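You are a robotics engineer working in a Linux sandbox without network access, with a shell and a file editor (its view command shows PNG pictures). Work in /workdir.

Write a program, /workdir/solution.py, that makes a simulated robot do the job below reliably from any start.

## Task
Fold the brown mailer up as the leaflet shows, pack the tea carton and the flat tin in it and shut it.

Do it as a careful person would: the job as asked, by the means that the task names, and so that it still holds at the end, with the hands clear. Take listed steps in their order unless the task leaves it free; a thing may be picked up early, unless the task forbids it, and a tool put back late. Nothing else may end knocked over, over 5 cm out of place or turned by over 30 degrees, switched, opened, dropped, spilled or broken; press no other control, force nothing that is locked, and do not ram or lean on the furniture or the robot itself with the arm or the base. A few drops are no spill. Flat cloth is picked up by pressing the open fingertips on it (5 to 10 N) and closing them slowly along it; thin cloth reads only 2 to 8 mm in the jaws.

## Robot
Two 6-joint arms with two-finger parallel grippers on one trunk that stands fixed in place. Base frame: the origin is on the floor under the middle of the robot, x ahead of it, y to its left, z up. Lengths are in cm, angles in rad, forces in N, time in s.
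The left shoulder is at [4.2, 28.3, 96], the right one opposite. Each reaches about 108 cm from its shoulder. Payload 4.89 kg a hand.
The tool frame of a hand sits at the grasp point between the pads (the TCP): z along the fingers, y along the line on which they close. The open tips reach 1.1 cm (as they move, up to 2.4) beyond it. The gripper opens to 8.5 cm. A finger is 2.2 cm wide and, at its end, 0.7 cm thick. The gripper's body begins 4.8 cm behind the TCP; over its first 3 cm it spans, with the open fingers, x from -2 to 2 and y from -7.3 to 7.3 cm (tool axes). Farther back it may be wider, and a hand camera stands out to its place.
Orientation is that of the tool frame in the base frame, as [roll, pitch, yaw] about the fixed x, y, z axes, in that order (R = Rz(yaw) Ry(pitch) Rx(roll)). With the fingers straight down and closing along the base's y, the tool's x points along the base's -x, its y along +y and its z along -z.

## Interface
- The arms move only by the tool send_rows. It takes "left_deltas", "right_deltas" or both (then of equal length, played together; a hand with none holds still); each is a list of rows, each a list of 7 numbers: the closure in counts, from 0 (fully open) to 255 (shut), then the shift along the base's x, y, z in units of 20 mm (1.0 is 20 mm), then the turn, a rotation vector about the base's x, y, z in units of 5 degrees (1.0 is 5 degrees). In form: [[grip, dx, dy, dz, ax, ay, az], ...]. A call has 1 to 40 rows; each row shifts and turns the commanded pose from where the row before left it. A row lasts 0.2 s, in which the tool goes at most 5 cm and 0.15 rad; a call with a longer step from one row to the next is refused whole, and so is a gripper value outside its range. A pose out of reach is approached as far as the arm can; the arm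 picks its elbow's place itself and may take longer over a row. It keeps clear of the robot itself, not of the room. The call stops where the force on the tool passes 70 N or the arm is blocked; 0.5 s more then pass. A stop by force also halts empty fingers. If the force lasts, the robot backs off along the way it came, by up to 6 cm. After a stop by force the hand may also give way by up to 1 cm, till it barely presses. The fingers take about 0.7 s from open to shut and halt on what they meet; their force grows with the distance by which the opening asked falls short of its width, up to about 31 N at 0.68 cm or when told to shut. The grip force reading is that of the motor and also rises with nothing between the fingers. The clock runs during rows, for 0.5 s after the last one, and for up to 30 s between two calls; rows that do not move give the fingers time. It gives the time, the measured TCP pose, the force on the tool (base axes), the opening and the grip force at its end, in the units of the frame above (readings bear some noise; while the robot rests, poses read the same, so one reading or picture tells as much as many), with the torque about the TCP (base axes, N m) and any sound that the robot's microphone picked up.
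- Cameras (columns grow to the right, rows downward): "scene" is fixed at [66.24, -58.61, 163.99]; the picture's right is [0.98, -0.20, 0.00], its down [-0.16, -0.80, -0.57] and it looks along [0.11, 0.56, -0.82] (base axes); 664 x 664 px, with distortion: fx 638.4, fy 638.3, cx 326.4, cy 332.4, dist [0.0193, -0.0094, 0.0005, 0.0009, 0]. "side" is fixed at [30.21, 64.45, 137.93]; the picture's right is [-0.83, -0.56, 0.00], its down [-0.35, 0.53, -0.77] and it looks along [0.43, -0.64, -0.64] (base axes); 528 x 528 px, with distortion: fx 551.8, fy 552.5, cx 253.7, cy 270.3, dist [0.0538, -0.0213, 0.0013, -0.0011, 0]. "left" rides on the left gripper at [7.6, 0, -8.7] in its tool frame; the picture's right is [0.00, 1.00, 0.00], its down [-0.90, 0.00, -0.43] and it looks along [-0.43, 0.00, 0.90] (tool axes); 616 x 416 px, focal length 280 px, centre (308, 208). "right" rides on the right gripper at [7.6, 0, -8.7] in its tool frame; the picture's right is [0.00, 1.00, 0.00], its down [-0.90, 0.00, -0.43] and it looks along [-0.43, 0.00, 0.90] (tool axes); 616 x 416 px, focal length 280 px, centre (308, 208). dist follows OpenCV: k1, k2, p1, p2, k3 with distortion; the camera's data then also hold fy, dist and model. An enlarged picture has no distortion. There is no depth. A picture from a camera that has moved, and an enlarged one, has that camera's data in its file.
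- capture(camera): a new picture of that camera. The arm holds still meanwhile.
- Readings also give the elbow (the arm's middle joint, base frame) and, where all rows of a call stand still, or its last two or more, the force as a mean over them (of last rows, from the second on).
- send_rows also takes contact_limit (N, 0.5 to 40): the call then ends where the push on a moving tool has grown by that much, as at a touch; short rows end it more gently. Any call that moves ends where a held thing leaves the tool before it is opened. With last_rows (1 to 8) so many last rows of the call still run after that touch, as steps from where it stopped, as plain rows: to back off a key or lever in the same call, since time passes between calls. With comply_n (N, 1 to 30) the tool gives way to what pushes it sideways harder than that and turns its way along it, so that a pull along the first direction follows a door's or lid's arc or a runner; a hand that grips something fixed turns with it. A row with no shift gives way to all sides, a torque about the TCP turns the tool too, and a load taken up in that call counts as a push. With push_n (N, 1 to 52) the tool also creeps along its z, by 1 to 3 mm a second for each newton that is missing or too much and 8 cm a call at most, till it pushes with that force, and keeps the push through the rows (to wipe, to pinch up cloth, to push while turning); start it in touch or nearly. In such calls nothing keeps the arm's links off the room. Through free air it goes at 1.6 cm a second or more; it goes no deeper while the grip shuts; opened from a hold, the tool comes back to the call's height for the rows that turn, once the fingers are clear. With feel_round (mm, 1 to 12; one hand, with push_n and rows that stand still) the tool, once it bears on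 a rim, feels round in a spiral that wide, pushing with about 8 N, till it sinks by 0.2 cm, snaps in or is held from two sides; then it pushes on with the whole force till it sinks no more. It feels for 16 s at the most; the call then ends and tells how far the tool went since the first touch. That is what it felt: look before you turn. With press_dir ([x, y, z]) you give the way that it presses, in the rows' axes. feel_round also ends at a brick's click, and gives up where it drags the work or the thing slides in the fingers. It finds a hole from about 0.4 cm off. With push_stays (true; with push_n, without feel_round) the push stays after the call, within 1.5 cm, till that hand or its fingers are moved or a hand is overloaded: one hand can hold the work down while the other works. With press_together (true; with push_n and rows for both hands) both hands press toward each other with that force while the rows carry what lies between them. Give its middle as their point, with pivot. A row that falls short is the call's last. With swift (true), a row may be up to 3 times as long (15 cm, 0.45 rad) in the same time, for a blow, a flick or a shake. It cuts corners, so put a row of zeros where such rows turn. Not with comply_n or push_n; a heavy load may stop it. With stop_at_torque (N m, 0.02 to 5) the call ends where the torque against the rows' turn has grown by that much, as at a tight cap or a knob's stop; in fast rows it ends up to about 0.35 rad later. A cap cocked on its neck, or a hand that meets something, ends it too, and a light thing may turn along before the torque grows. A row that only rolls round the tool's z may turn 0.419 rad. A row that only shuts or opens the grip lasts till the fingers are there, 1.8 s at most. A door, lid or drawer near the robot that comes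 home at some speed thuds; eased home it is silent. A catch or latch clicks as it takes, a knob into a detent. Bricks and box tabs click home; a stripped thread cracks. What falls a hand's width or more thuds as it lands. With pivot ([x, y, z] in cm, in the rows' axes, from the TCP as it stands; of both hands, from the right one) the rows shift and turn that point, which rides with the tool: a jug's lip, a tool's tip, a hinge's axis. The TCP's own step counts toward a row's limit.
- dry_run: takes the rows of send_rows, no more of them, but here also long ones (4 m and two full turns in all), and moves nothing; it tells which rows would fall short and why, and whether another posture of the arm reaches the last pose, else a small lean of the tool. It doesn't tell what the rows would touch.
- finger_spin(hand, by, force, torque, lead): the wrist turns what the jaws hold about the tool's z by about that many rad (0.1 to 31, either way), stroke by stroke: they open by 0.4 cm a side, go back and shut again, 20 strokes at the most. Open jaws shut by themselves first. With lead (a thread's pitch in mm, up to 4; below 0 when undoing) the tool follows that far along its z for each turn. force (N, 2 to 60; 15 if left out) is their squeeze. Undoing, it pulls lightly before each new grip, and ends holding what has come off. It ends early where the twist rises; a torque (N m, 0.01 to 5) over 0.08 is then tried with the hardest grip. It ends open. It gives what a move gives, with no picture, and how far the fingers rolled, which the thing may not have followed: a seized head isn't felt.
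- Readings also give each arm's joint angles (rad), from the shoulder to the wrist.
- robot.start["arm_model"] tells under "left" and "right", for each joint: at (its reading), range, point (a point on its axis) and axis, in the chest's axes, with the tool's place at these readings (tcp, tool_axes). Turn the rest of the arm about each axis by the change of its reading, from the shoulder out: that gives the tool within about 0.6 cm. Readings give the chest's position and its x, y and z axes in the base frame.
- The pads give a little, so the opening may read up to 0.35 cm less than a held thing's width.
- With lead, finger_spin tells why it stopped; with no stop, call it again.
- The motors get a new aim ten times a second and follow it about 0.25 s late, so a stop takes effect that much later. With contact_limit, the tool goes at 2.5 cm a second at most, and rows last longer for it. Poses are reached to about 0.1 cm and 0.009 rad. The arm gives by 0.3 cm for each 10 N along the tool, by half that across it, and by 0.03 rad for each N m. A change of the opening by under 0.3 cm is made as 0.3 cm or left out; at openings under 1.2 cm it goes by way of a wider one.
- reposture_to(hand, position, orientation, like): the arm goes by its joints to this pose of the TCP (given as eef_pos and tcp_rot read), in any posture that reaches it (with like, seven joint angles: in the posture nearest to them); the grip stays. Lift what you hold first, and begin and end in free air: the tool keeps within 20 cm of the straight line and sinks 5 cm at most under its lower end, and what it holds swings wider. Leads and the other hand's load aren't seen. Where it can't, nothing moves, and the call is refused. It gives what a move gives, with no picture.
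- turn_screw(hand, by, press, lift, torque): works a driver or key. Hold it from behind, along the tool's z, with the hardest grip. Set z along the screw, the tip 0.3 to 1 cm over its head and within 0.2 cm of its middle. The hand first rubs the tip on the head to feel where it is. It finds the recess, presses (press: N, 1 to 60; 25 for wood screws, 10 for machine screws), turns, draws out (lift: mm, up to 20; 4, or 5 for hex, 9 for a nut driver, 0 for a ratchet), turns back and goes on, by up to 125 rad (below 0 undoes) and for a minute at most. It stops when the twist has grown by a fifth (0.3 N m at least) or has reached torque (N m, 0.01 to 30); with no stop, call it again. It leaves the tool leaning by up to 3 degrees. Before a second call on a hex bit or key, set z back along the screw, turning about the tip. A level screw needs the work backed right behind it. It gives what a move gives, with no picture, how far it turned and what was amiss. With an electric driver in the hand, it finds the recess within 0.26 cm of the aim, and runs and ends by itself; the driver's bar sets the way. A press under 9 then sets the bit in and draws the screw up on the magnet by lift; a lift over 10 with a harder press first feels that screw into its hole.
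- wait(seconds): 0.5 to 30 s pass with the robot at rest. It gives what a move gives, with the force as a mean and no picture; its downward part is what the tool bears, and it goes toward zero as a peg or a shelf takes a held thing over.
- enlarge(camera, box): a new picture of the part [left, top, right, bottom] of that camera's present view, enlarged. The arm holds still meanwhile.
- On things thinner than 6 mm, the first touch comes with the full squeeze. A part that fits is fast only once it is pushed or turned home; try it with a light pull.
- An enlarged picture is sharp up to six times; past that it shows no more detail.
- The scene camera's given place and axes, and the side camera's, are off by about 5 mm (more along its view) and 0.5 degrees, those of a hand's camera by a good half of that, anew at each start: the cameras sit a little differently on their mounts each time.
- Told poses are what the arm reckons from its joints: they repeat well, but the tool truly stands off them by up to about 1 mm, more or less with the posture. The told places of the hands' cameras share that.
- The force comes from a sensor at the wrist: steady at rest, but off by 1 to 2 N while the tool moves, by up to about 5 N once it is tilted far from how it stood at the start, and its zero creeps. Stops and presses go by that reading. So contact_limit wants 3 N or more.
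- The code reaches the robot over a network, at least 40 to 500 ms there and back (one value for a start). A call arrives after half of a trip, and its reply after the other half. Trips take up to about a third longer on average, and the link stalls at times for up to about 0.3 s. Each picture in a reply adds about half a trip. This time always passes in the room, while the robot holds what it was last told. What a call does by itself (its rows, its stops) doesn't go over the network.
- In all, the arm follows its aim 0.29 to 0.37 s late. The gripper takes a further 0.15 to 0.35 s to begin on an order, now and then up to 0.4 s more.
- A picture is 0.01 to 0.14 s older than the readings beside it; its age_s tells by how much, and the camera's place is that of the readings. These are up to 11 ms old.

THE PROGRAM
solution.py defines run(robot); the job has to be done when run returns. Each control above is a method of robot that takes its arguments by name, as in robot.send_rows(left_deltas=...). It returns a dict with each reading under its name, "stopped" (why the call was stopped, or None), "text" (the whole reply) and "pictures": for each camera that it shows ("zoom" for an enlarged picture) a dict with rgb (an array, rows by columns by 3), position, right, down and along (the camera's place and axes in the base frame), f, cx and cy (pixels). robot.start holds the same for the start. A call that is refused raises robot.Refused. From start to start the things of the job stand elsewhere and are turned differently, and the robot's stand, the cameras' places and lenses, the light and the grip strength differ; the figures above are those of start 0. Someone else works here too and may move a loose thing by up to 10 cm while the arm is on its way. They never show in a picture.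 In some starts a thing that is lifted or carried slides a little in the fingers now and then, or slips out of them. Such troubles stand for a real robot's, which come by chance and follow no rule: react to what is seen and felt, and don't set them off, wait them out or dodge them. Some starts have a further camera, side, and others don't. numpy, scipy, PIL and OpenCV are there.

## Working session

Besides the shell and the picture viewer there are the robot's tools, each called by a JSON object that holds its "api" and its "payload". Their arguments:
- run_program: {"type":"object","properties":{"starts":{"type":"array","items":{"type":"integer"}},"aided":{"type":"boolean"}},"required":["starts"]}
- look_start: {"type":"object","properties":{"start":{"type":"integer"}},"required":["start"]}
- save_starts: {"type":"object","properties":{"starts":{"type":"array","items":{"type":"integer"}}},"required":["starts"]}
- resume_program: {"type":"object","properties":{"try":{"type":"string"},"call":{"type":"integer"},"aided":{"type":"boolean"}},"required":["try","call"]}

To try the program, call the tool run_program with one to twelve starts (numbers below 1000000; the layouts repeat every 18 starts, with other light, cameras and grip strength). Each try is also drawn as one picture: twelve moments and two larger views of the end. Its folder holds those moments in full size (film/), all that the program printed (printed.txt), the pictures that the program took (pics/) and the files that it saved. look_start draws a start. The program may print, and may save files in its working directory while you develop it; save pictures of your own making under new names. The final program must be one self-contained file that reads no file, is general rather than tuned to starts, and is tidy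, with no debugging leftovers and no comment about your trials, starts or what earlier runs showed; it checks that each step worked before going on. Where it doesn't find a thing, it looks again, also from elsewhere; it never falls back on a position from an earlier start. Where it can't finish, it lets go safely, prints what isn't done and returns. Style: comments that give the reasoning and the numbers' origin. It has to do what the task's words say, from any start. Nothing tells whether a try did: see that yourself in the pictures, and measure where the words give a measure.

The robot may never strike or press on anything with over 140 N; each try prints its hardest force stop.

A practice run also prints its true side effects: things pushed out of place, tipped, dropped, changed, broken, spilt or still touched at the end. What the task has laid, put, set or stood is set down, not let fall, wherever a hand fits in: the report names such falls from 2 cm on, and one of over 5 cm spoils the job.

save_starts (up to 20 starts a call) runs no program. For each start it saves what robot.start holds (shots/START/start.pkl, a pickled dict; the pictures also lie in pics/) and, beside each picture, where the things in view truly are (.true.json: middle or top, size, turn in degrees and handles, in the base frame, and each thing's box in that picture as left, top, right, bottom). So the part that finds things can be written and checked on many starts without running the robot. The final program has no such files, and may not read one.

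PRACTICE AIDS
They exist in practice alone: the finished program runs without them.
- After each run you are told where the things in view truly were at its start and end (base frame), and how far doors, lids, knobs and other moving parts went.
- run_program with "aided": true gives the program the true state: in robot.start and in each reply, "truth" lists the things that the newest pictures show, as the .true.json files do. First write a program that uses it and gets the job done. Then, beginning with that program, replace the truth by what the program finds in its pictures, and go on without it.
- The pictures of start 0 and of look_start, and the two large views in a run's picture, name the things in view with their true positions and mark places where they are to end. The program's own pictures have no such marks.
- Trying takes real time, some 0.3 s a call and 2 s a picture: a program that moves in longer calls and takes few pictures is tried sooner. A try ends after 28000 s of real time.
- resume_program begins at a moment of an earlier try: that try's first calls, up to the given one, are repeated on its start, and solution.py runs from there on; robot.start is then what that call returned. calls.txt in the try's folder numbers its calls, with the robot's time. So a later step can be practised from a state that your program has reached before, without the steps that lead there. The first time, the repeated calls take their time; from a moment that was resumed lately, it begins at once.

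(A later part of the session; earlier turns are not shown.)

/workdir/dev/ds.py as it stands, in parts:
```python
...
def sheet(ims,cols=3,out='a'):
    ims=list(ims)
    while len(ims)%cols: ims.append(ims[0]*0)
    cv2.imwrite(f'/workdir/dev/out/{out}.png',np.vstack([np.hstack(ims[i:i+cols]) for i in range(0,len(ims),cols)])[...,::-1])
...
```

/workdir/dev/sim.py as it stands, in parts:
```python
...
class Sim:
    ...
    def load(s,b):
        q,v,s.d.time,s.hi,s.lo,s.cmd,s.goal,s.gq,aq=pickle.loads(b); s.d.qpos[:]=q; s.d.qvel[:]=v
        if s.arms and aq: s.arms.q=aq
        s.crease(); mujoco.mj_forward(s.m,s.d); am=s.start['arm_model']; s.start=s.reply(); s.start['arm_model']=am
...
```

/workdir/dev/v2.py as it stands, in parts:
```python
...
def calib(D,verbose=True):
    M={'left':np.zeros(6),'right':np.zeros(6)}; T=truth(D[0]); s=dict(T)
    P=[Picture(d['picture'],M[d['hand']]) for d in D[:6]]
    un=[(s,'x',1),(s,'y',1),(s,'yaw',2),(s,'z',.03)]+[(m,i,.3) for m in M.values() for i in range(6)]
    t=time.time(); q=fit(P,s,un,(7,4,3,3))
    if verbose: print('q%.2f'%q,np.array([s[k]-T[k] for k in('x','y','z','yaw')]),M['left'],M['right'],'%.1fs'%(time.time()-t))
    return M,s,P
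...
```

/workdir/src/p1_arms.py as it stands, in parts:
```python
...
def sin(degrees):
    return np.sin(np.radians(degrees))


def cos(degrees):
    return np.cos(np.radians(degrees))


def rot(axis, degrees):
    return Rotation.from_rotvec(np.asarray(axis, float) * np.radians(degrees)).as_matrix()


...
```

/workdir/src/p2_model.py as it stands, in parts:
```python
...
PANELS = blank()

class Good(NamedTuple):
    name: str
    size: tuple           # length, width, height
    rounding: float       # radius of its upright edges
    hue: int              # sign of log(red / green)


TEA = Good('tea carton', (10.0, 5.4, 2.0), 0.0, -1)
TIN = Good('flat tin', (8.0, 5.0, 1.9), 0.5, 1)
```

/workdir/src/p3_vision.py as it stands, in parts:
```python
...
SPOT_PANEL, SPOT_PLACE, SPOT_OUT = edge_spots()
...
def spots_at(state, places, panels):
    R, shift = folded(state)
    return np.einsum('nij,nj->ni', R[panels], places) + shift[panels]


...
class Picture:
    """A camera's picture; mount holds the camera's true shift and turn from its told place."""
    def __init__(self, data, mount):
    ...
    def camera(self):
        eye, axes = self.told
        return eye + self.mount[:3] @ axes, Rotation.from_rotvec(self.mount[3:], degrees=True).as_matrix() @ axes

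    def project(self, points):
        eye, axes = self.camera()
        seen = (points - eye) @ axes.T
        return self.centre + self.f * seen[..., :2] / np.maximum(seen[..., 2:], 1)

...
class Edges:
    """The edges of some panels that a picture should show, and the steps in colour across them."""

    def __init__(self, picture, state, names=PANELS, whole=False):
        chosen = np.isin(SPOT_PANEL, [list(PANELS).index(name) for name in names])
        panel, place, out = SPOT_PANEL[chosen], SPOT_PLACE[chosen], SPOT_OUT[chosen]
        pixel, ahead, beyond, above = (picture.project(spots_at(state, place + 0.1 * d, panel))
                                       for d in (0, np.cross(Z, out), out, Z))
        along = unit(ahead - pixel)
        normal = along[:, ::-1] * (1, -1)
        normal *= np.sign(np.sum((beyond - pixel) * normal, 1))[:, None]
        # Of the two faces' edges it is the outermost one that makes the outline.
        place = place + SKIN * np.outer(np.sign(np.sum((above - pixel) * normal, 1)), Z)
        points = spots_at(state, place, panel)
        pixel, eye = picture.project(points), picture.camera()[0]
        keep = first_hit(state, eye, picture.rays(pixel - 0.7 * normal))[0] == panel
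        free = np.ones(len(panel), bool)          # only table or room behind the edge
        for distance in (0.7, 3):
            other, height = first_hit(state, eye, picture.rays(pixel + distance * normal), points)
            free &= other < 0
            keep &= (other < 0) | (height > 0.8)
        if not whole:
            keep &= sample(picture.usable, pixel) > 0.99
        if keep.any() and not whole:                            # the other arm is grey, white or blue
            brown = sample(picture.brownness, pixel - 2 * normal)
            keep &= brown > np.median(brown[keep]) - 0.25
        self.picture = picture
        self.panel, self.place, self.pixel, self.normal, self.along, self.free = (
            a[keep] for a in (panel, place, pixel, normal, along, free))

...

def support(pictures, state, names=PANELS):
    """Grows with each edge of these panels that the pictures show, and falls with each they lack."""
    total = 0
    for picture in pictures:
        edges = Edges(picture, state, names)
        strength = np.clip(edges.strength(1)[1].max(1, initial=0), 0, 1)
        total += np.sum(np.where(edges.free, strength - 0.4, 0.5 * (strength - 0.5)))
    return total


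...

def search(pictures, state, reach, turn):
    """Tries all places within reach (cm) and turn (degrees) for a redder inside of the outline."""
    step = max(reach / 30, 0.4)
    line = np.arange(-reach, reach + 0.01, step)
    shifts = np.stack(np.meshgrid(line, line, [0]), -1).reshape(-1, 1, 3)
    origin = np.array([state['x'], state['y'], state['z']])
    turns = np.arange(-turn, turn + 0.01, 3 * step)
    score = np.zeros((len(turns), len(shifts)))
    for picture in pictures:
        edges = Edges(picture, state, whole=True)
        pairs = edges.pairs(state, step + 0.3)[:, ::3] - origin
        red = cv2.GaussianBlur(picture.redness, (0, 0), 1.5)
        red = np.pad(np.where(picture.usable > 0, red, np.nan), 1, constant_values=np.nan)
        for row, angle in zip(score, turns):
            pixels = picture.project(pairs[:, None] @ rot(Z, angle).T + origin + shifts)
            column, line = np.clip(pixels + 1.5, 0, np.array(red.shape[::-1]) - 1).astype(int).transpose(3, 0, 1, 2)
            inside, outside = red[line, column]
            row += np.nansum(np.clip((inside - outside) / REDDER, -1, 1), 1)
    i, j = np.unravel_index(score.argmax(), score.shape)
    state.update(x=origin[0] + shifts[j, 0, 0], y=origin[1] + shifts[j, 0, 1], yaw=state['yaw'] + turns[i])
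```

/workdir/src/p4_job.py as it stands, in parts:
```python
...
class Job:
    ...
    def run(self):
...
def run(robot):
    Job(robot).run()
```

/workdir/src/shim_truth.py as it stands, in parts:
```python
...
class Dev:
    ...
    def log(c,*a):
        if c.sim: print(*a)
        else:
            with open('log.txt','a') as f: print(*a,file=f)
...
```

View /workdir/dev/out/a.png

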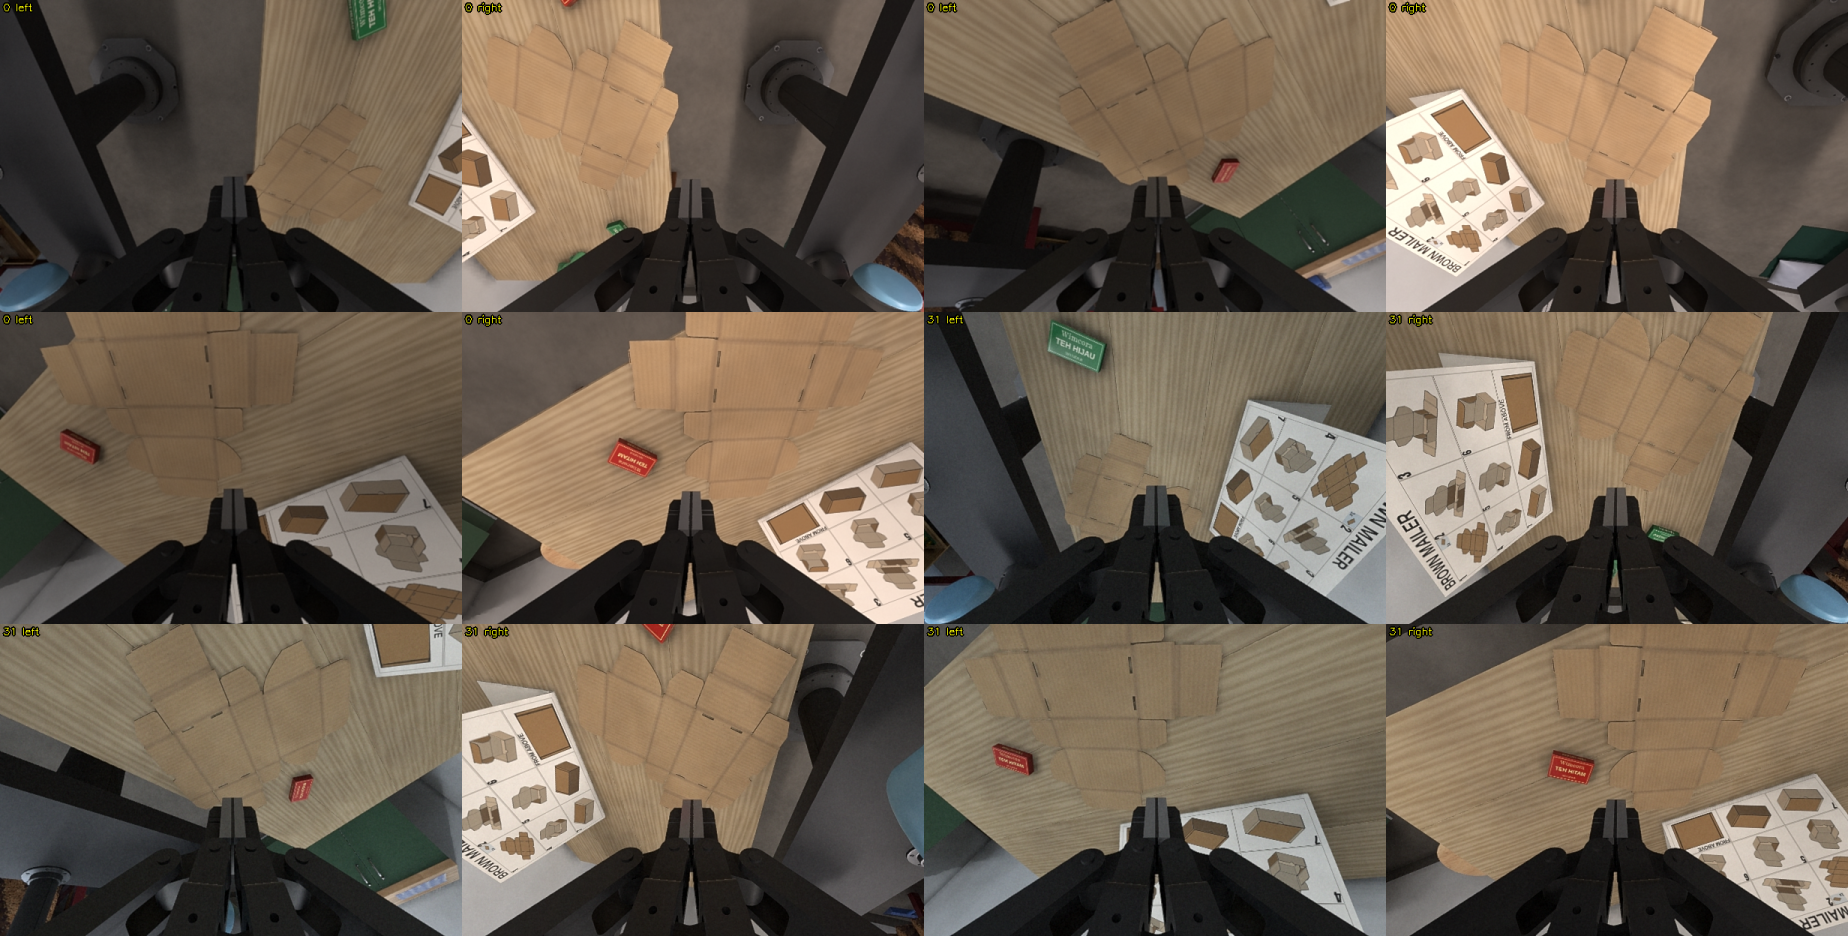

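```bash
cd /workdir/src; python - <<'E'
s=open('p3_vision.py').read()
old=s[s.index("def support("):s.index("def search(")]
new='''def support(pictures, state):
    """Grows with each of the model's edges that the pictures show, and falls with each they lack."""
    total = 0
    for picture in pictures:
        edges = Edges(picture, state)
        strength = np.clip(edges.strength(1)[1].max(1, initial=0), 0, 1)
        total += np.sum(np.where(edges.free, strength - 0.4, 0.5 * (strength - 0.5)))
    return total


def scan(pictures, state, name, low, high):
    """Sets a fold to the angle that the pictures bear out best; in doubt it stays where it is."""
    start = state[name]
    tips = [spots_at({**state, name: a}, SPOT_PLACE, SPOT_PANEL) for a in (start, start + 1)]
    step = 0.4 / np.linalg.norm(tips[1] - tips[0], axis=1).max()
    angles = start + step * np.arange(np.floor((low - start) / step), np.ceil((high - start) / step) + 1)
    state[name] = max(angles, key=lambda a: support(pictures, {**state, name: a}) - min(3, abs(a - start) / 4))


'''
s=s.replace(old,new)
s=s.replace("    def __init__(self, picture, state, names=PANELS, whole=False):\n        chosen = np.isin(SPOT_PANEL, [list(PANELS).index(name) for name in names])\n        panel, place, out = SPOT_PANEL[chosen], SPOT_PLACE[chosen], SPOT_OUT[chosen]\n",
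"    def __init__(self, picture, state, whole=False):\n        panel, place, out = SPOT_PANEL, SPOT_PLACE, SPOT_OUT\n")
s=s.replace('"""The edges of some panels that a picture should show','"""The edges of the mailer that a picture should show')
s+='''

def coloured(picture, good):
    """The pixels in a good's colour, with its white print filled in."""
    low, high = good.redness
    mask = (picture.redness > low) & (picture.redness < high) & (picture.usable > 0)
    return cv2.morphologyEx(mask.astype(np.uint8), cv2.MORPH_CLOSE, np.ones((5, 5)))


def on_level(picture, pixels, z):
    eye, rays = picture.camera()[0], picture.rays(pixels)
    return eye + rays * (z - eye[2]) / np.minimum(rays[:, 2:], -0.01)


def find_good(picture, good, z, spread=0.01):
    """Place (x, y, z, yaw) of a level good whose underside is at z, give or take spread; or None.

    Each patch of its colour is compared with the outline of such a block, by how far both reach in
    24 directions. That tells it from other things of that colour, and from a view of only a part.
    """
    length, width, height = good.size
    directions = np.array([(cos(a), sin(a)) for a in range(0, 360, 15)]).T
    corners = np.array([(i * length / 2, j * width / 2, k * height) for i in (-1, 1) for j in (-1, 1) for k in (0, 1)])
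    found = []
    for patch in cv2.findContours(coloured(picture, good), cv2.RETR_EXTERNAL, cv2.CHAIN_APPROX_SIMPLE)[0]:
        top = on_level(picture, patch[:, 0], z + height)
        middle, (a, b), yaw = cv2.minAreaRect(top[:, :2].astype(np.float32))
        if cv2.contourArea(patch) < 200 or not 0.6 < a * b / length / width < 2.5:
            continue
        scale = (top.mean(0) - picture.camera()[0]) @ picture.camera()[1][2] / picture.f
        seen = (patch[:, 0] @ directions).max(0)

        def misfit(q):
            reach = (picture.project(corners @ rot(Z, q[3]).T + q[:3]) @ directions).max(0)
            return np.append((reach - seen) * scale, 0.1 * (q[2] - z) / spread)

        best = least_squares(misfit, [*middle, z, yaw + 90 * (a < b)], x_scale=[1, 1, 1, 10])
        found.append((np.abs(best.fun[:-1]).max(), tuple(best.x)))
    return found
'''
open('p3_vision.py','w').write(s)
s=open('p2_model.py').read()
s=s[:s.index("class Good(")]+'''class Good(NamedTuple):
    name: str
    size: tuple           # length, width, height
    redness: tuple        # range of log(red / green); table and card lie between 0.1 and 0.6


TEA = Good('tea carton', (10.0, 5.4, 2.0), (-9, -0.2))
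TIN = Good('flat tin', (8.0, 5.0, 1.9), (0.8, 9))
'''
open('p2_model.py','w').write(s)
E
cd ../dev; cat v1.py | head -20; cat > g1.py <<'E'
from v2 import *
for r in (0,8,20,27,31,32):
    D=run(f'020_start{r}'); M,s,P=calib(D,False)
    for i,d in enumerate(D):
        p=Picture(d['picture'],M[d['hand']])
        for g in(TEA,TIN):
            t=d['truth'].get(g.name); held=d['where'][-1].startswith('pack') and g.name.split()[-1 if g is TIN else 0] in d['where'][-1]
            z=t['centre'][2]-g.size[2]/2 if t and held else 74
            for e,q in find_good(p,g,z+.5*held,1 if held else .01):
                c=np.array(q[:3])+Z*g.size[2]/2; err=c-t['centre'] if t else c; dy=(q[3]-t['yaw']+90)%180-90 if t else 0
                if e<.8 and (d['where'][-1]!='look' or e<.4): print(r,i,d['where'][-1][:8],g.name[:3],'e%.2f'%e,err,'%.1f'%dy,'dist%.0f'%np.linalg.norm(c-p.camera()[0]))
E
python g1.py
```

```text
from ds import *
src('p3_vision'); globals().update(G)
def overlay(p,rgb,state,k=2,box=None):
    e=Edges(p,state); im=cv2.resize(rgb,None,fx=k,fy=k,interpolation=cv2.INTER_CUBIC)
    for q,f in zip(e.pixel,e.free): cv2.circle(im,tuple(np.round((q+.5)*k*8-4).astype(int).tolist()),10,(0,255,255) if f else (255,0,255),-1,cv2.LINE_AA,3)
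    return im[:280*k,150*k:470*k]
if __name__=='__main__':
    D=run('020_start32'); ims=[]
    for i in(4,12,16,19,24,41):
        d=D[i]; t=time.time(); ims.append(overlay(Picture(d['picture'],np.zeros(6)),d['picture']['rgb'],truth(d))); print(time.time()-t)
    sheet(ims)
0 4 survey fla e0.69 [ 0.24 -0.    0.04] -0.7 dist60
0 5 survey fla e0.67 [0.27 0.04 0.04] -0.8 dist43
8 4 survey tea e0.33 [ 0.13  0.16 -0.01] -0.8 dist41
8 5 survey tea e0.79 [ 0.06  0.39 -0.01] -2.7 dist64
8 26 fetch tea e0.17 [ 0.04  0.08 -0.  ] -0.0 dist26
8 27 fetch tea e0.17 [ 0.09 -0.06 -0.01] 0.1 dist20
8 31 fetch fla e0.36 [0.11 0.12 0.04] -0.5 dist27
8 32 fetch fla e0.34 [ 0.2  -0.11  0.04] 0.0 dist19
8 33 pack_tin fla e0.05 [ 0.25 -0.09 -0.34] -0.2 dist13
8 35 look fla e0.37 [ 0.3   2.14 -2.26] 0.7 dist45
20 0 survey tea e0.35 [-0.03 -0.15 -0.01] -0.2 dist48
20 4 survey fla e0.67 [0.   0.17 0.04] 0.4 dist58
20 5 survey fla e0.70 [ 0.03 -0.02  0.04] -1.1 dist42
20 26 fetch tea e0.22 [-0.06 -0.22 -0.01] -0.9 dist27
20 27 fetch tea e0.23 [-0.   -0.31 -0.01] -0.6 dist21
20 31 fetch fla e0.28 [0.07 0.18 0.04] -0.2 dist27
20 32 fetch fla e0.29 [0.26 0.04 0.04] 0.1 dist19
20 33 pack_tin fla e0.03 [ 0.3  -0.08 -0.32] 0.2 dist13
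20 35 look fla e0.40 [ 0.09  2.28 -2.25] 0.5 dist45
27 3 survey tea e0.79 [-0.22  0.16 -0.01] 2.5 dist70
27 4 survey tea e0.48 [ 0.11  0.1  -0.01] -0.9 dist46
31 0 survey tea e0.65 [  14.84 -109.55   -0.  ] -67.3 dist121
31 0 survey tea e0.63 [-0.13  0.01 -0.01] -0.3 dist49
31 4 survey fla e0.75 [ 0.04 -0.02  0.04] 4.4 dist58
31 5 survey fla e0.69 [-0.04  0.17  0.04] -0.4 dist42
31 26 fetch tea e0.19 [-0.21  0.03 -0.01] 0.4 dist26
31 27 fetch tea e0.16 [-0.2  -0.07 -0.01] -0.3 dist20
31 31 fetch fla e0.32 [0.01 0.02 0.04] 0.9 dist27
31 32 fetch fla e0.31 [0.08 0.04 0.04] 0.2 dist19
31 33 pack_tin fla e0.02 [ 0.19 -0.18 -0.39] -0.3 dist13
31 37 look tea e0.39 [-0.05  0.13 -0.01] -0.9 dist58
32 5 survey fla e0.70 [0.06 0.15 0.04] -0.0 dist46
32 26 fetch tea e0.28 [ 0.13 -0.19 -0.01] -0.0 dist27
32 27 fetch tea e0.21 [ 0.27 -0.06 -0.01] -0.1 dist20
32 31 fetch fla e0.34 [0.12 0.15 0.04] -0.1 dist27
32 32 fetch fla e0.32 [-0.04  0.25  0.04] -0.2 dist19
32 33 pack_tin fla e0.04 [ 0.41  0.03 -0.47] 0.0 dist14
```

```bash
cd /workdir/dev; cat > g2.py <<'E'
from v2 import *
ims=[]
for r in (8,32):
    D=run(f'020_start{r}'); M,s,P=calib(D,False)
    for i,g in((26,TEA),(27,TEA),(31,TIN),(32,TIN),(33,TIN)):
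        d=D[i]; p=Picture(d['picture'],M[d['hand']]); t=d['truth'][g.name]; c=np.array(t['centre']); k=5 if i!=33 else 3.5
        C=np.array([(i,j,l) for i in(-.5,.5) for j in(-.5,.5) for l in(-.5,.5)])*g.size@rot(Z,t['yaw']).T+c
        im=cv2.resize(d['picture']['rgb'],None,fx=k,fy=k,interpolation=cv2.INTER_CUBIC); m=cv2.resize(coloured(p,g),None,fx=k,fy=k,interpolation=cv2.INTER_NEAREST)
        cv2.drawContours(im,cv2.findContours(m,cv2.RETR_EXTERNAL,cv2.CHAIN_APPROX_SIMPLE)[0],-1,(255,255,0),1)
        cv2.polylines(im,[cv2.convexHull(((p.project(C)+.5)*k).astype(np.int32))],True,(0,255,255),1)
        x,y=((p.project(c))*k).astype(int); ims.append(cv2.resize(im[y-350:y+350,x-350:x+350],(380,380),interpolation=cv2.INTER_AREA))
sheet(ims,5)
E
python g2.py
```

```text
(no output)
```

View /workdir/dev/out/a.png

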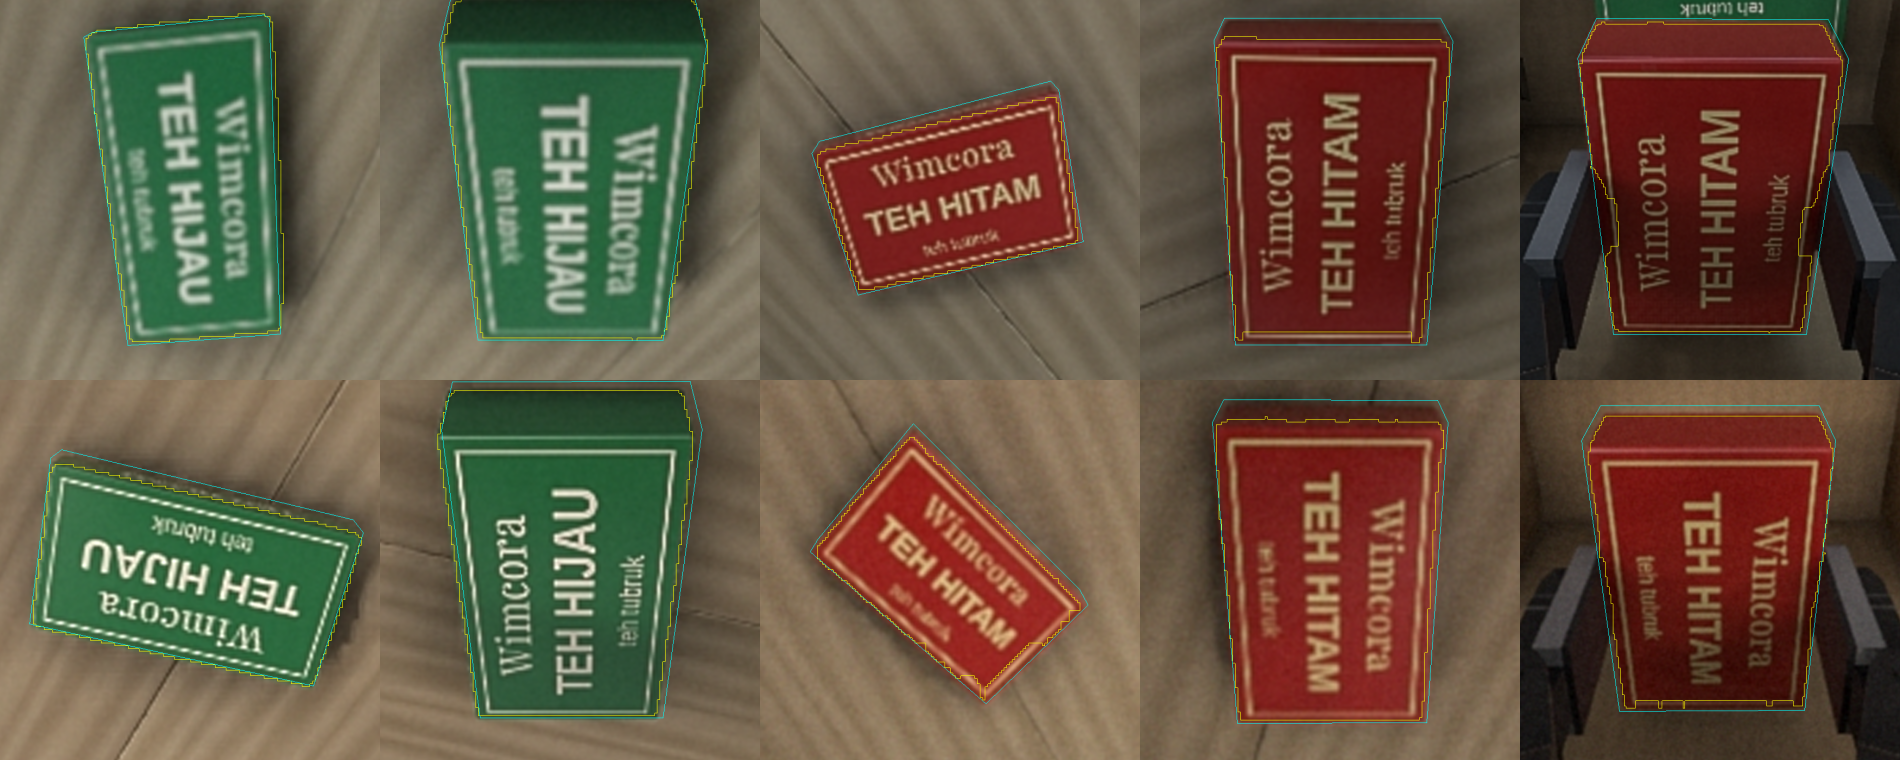

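```bash
cd /workdir/src; python - <<'E'
s=open('p3_vision.py').read()
s=s.replace("""    low, high = good.redness
    mask = (picture.redness > low) & (picture.redness < high) & (picture.usable > 0)
""","""    mask = (good.hue * (2 * picture.redness - picture.brownness + 0.08) > 0.3) & (picture.usable > 0)
""")
open('p3_vision.py','w').write(s)
s=open('p2_model.py').read()
s=s[:s.index("class Good(")]+'''class Good(NamedTuple):
    name: str
    size: tuple           # length, width, height
    hue: int              # -1 for green, 1 for red


TEA = Good('tea carton', (10.0, 5.4, 2.0), -1)
TIN = Good('flat tin', (8.0, 5.0, 1.9), 1)
'''
open('p2_model.py','w').write(s)
E
cd ../dev; python g1.py | grep -v "look"; cat > g3.py <<'E'
from v2 import *
import json
from PIL import Image
for n in range(18):
    o=[]
    for c in('left','right'):
        f=glob.glob(f'/workdir/shots/{n}/pics/*{c}.png')[0]; rgb=np.array(Image.open(f))[...,:3]; r,g,b=np.log(cv2.GaussianBlur(rgb.astype(np.float32),(0,0),.7)+2).transpose(2,0,1)
        m=(r-b>.15)&(rgb.max(2)>60)&(abs(r+b-2*g)<.4); o.append(np.percentile((r+b-2*g)[m],[1,50,99]))
    print(n,*o)
E
python g3.py
```

```text
0 2 survey fla e0.54 [-0.1  -0.43  0.04] 2.7 dist63
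0 4 survey fla e0.39 [ 0.23 -0.18  0.04] 0.8 dist60
0 5 survey fla e0.30 [ 0.35 -0.02  0.05] -0.6 dist43
8 4 survey tea e0.20 [ 0.13  0.16 -0.  ] 0.0 dist41
8 5 survey tea e0.66 [ 0.05  0.35 -0.01] -1.2 dist64
8 26 fetch tea e0.14 [ 0.04  0.08 -0.  ] 0.4 dist26
8 27 fetch tea e0.13 [ 0.09 -0.02 -0.  ] 0.1 dist20
8 28 pack_tea tea e0.78 [-0.01 -1.14 -1.92] -0.6 dist17
8 31 fetch fla e0.17 [0.05 0.06 0.05] -0.5 dist27
8 32 fetch fla e0.16 [ 0.05 -0.06  0.04] -0.3 dist19
8 33 pack_tin fla e0.06 [ 0.13 -0.08 -0.19] -0.3 dist13
20 0 survey tea e0.29 [-0.04 -0.14 -0.  ] -0.0 dist48
20 2 survey fla e0.45 [-0.36 -0.13  0.04] 3.9 dist60
20 4 survey fla e0.37 [-0.05 -0.06  0.04] 0.7 dist58
20 5 survey fla e0.36 [ 0.02 -0.2   0.04] -0.8 dist42
20 26 fetch tea e0.17 [-0.05 -0.22 -0.  ] -0.9 dist27
20 27 fetch tea e0.17 [-0.02 -0.29 -0.01] -0.7 dist21
20 31 fetch fla e0.21 [0.02 0.12 0.05] -0.3 dist27
20 32 fetch fla e0.15 [0.15 0.03 0.04] 0.0 dist19
20 33 pack_tin fla e0.05 [ 0.21 -0.09 -0.21] 0.3 dist13
27 1 survey fla e0.33 [ 0.07 -0.02  0.05] 1.0 dist49
27 3 survey tea e0.62 [-0.11  0.05 -0.01] 1.5 dist69
27 4 survey tea e0.28 [ 0.06  0.08 -0.01] -0.1 dist46
27 5 survey tea e0.68 [-0.02  0.48 -0.01] -2.4 dist67
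31 0 survey tea e0.65 [  14.8  -109.45   -0.  ] -66.9 dist121
31 0 survey tea e0.60 [-0.12  0.03 -0.01] -0.7 dist49
31 2 survey fla e0.49 [-0.08 -0.23  0.04] 4.0 dist60
31 4 survey fla e0.38 [-0.03 -0.16  0.04] 2.4 dist58
31 5 survey fla e0.31 [ 0.04 -0.01  0.04] 0.2 dist42
31 26 fetch tea e0.19 [-0.21  0.04 -0.  ] 0.5 dist26
31 27 fetch tea e0.15 [-0.21 -0.07 -0.  ] -0.2 dist20
31 31 fetch fla e0.16 [-0.02 -0.02  0.05] 0.8 dist27
31 32 fetch fla e0.17 [-0.03 -0.07  0.04] 0.6 dist19
31 33 pack_tin fla e0.03 [ 0.09 -0.17 -0.26] -0.3 dist13
32 2 survey fla e0.39 [-0.13 -0.3   0.04] -3.7 dist65
32 4 survey fla e0.40 [ 0.07 -0.01  0.04] -0.4 dist63
32 5 survey fla e0.36 [ 0.19 -0.08  0.04] -0.7 dist46
32 26 fetch tea e0.17 [ 0.09 -0.15 -0.  ] 0.0 dist27
32 27 fetch tea e0.15 [ 0.25 -0.06 -0.01] -0.1 dist20
32 31 fetch fla e0.20 [0.08 0.1  0.05] 0.0 dist27
32 32 fetch fla e0.18 [-0.02  0.11  0.04] -0.0 dist19
32 33 pack_tin fla e0.05 [ 0.31  0.03 -0.36] -0.0 dist14
0 [-0.1  -0.07  0.02] [-0.08  0.01  0.05]
1 [-0.09 -0.07  0.03] [-0.12 -0.09 -0.03]
2 [-0.12 -0.09 -0.04] [-0.14 -0.1  -0.04]
3 [-0.14 -0.12 -0.06] [-0.15 -0.13 -0.07]
4 [-0.18 -0.13 -0.09] [-0.15 -0.11 -0.05]
5 [-0.08 -0.05  0.01] [-0.1  -0.06  0.03]
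6 [-0.13 -0.08 -0.01] [-0.15 -0.1  -0.04]
7 [-0.15 -0.11 -0.04] [-0.16 -0.12 -0.07]
8 [-0.14 -0.1  -0.07] [-0.12 -0.09 -0.05]
9 [-0.16 -0.1  -0.02] [-0.12 -0.06  0.04]
10 [-0.1  -0.06 -0.02] [-0.15 -0.09 -0.04]
11 [-0.12 -0.08 -0.04] [-0.09 -0.06  0.04]
12 [-0.11 -0.05  0.03] [-0.11 -0.08 -0.03]
13 [-0.11 -0.08 -0.02] [0.02 0.04 0.09]
14 [-0.13 -0.1  -0.04] [-0.13 -0.11 -0.03]
15 [-0.18 -0.12 -0.07] [-0.13 -0.11 -0.05]
16 [-0.19 -0.15 -0.06] [-0.18 -0.15 -0.1 ]
17 [-0.11 -0.07 -0.01] [-0.16 -0.1  -0.04]
```

```bash
cd /workdir/dev; cat > g3.py <<'E'
from v2 import *
import json
for n in sorted(glob.glob('/workdir/shots/*/start.pkl')):
    s=pickle.load(open(n,'rb')); print(n.split('/')[-2],[(c[0],round(p['f'],1),p['cx'],p['cy'],'dist' in p,p['rgb'].shape[:2]) for c,p in s['pictures'].items() if c in('left','right')][:1],end='; ')
D=run('020_start31'); M,s,P=calib(D,False); print(D[0]['picture'].keys())
m=coloured(P[0],TEA); im=D[0]['picture']['rgb'].copy(); im2=im.copy(); im2[m>0]=(255,0,255)
sheet([cv2.resize(x[:150,120:320],None,fx=4,fy=4) for x in(im,im2)],2)
E
python g3.py
```

```text
0 [('r', 279.9, 308.0, 208.0, False, (416, 616))]; 1 [('r', 279.9, 308.0, 208.0, False, (416, 616))]; 10 [('r', 279.9, 308.0, 208.0, False, (416, 616))]; 11 [('r', 279.9, 308.0, 208.0, False, (416, 616))]; 12 [('r', 279.9, 308.0, 208.0, False, (416, 616))]; 13 [('r', 279.9, 308.0, 208.0, False, (416, 616))]; 14 [('r', 279.9, 308.0, 208.0, False, (416, 616))]; 15 [('r', 279.9, 308.0, 208.0, False, (416, 616))]; 16 [('r', 279.9, 308.0, 208.0, False, (416, 616))]; 17 [('r', 279.9, 308.0, 208.0, False, (416, 616))]; 2 [('r', 279.9, 308.0, 208.0, False, (416, 616))]; 3 [('r', 279.9, 308.0, 208.0, False, (416, 616))]; 4 [('r', 279.9, 308.0, 208.0, False, (416, 616))]; 5 [('r', 279.9, 308.0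, 208.0, False, (416, 616))]; 6 [('r', 279.9, 308.0, 208.0, False, (416, 616))]; 7 [('r', 279.9, 308.0, 208.0, False, (416, 616))]; 8 [('r', 279.9, 308.0, 208.0, False, (416, 616))]; 9 [('r', 279.9, 308.0, 208.0, False, (416, 616))]; dict_keys(['position', 'right', 'down', 'along', 'f', 'cx', 'cy', 'age_s', 'rgb'])
```

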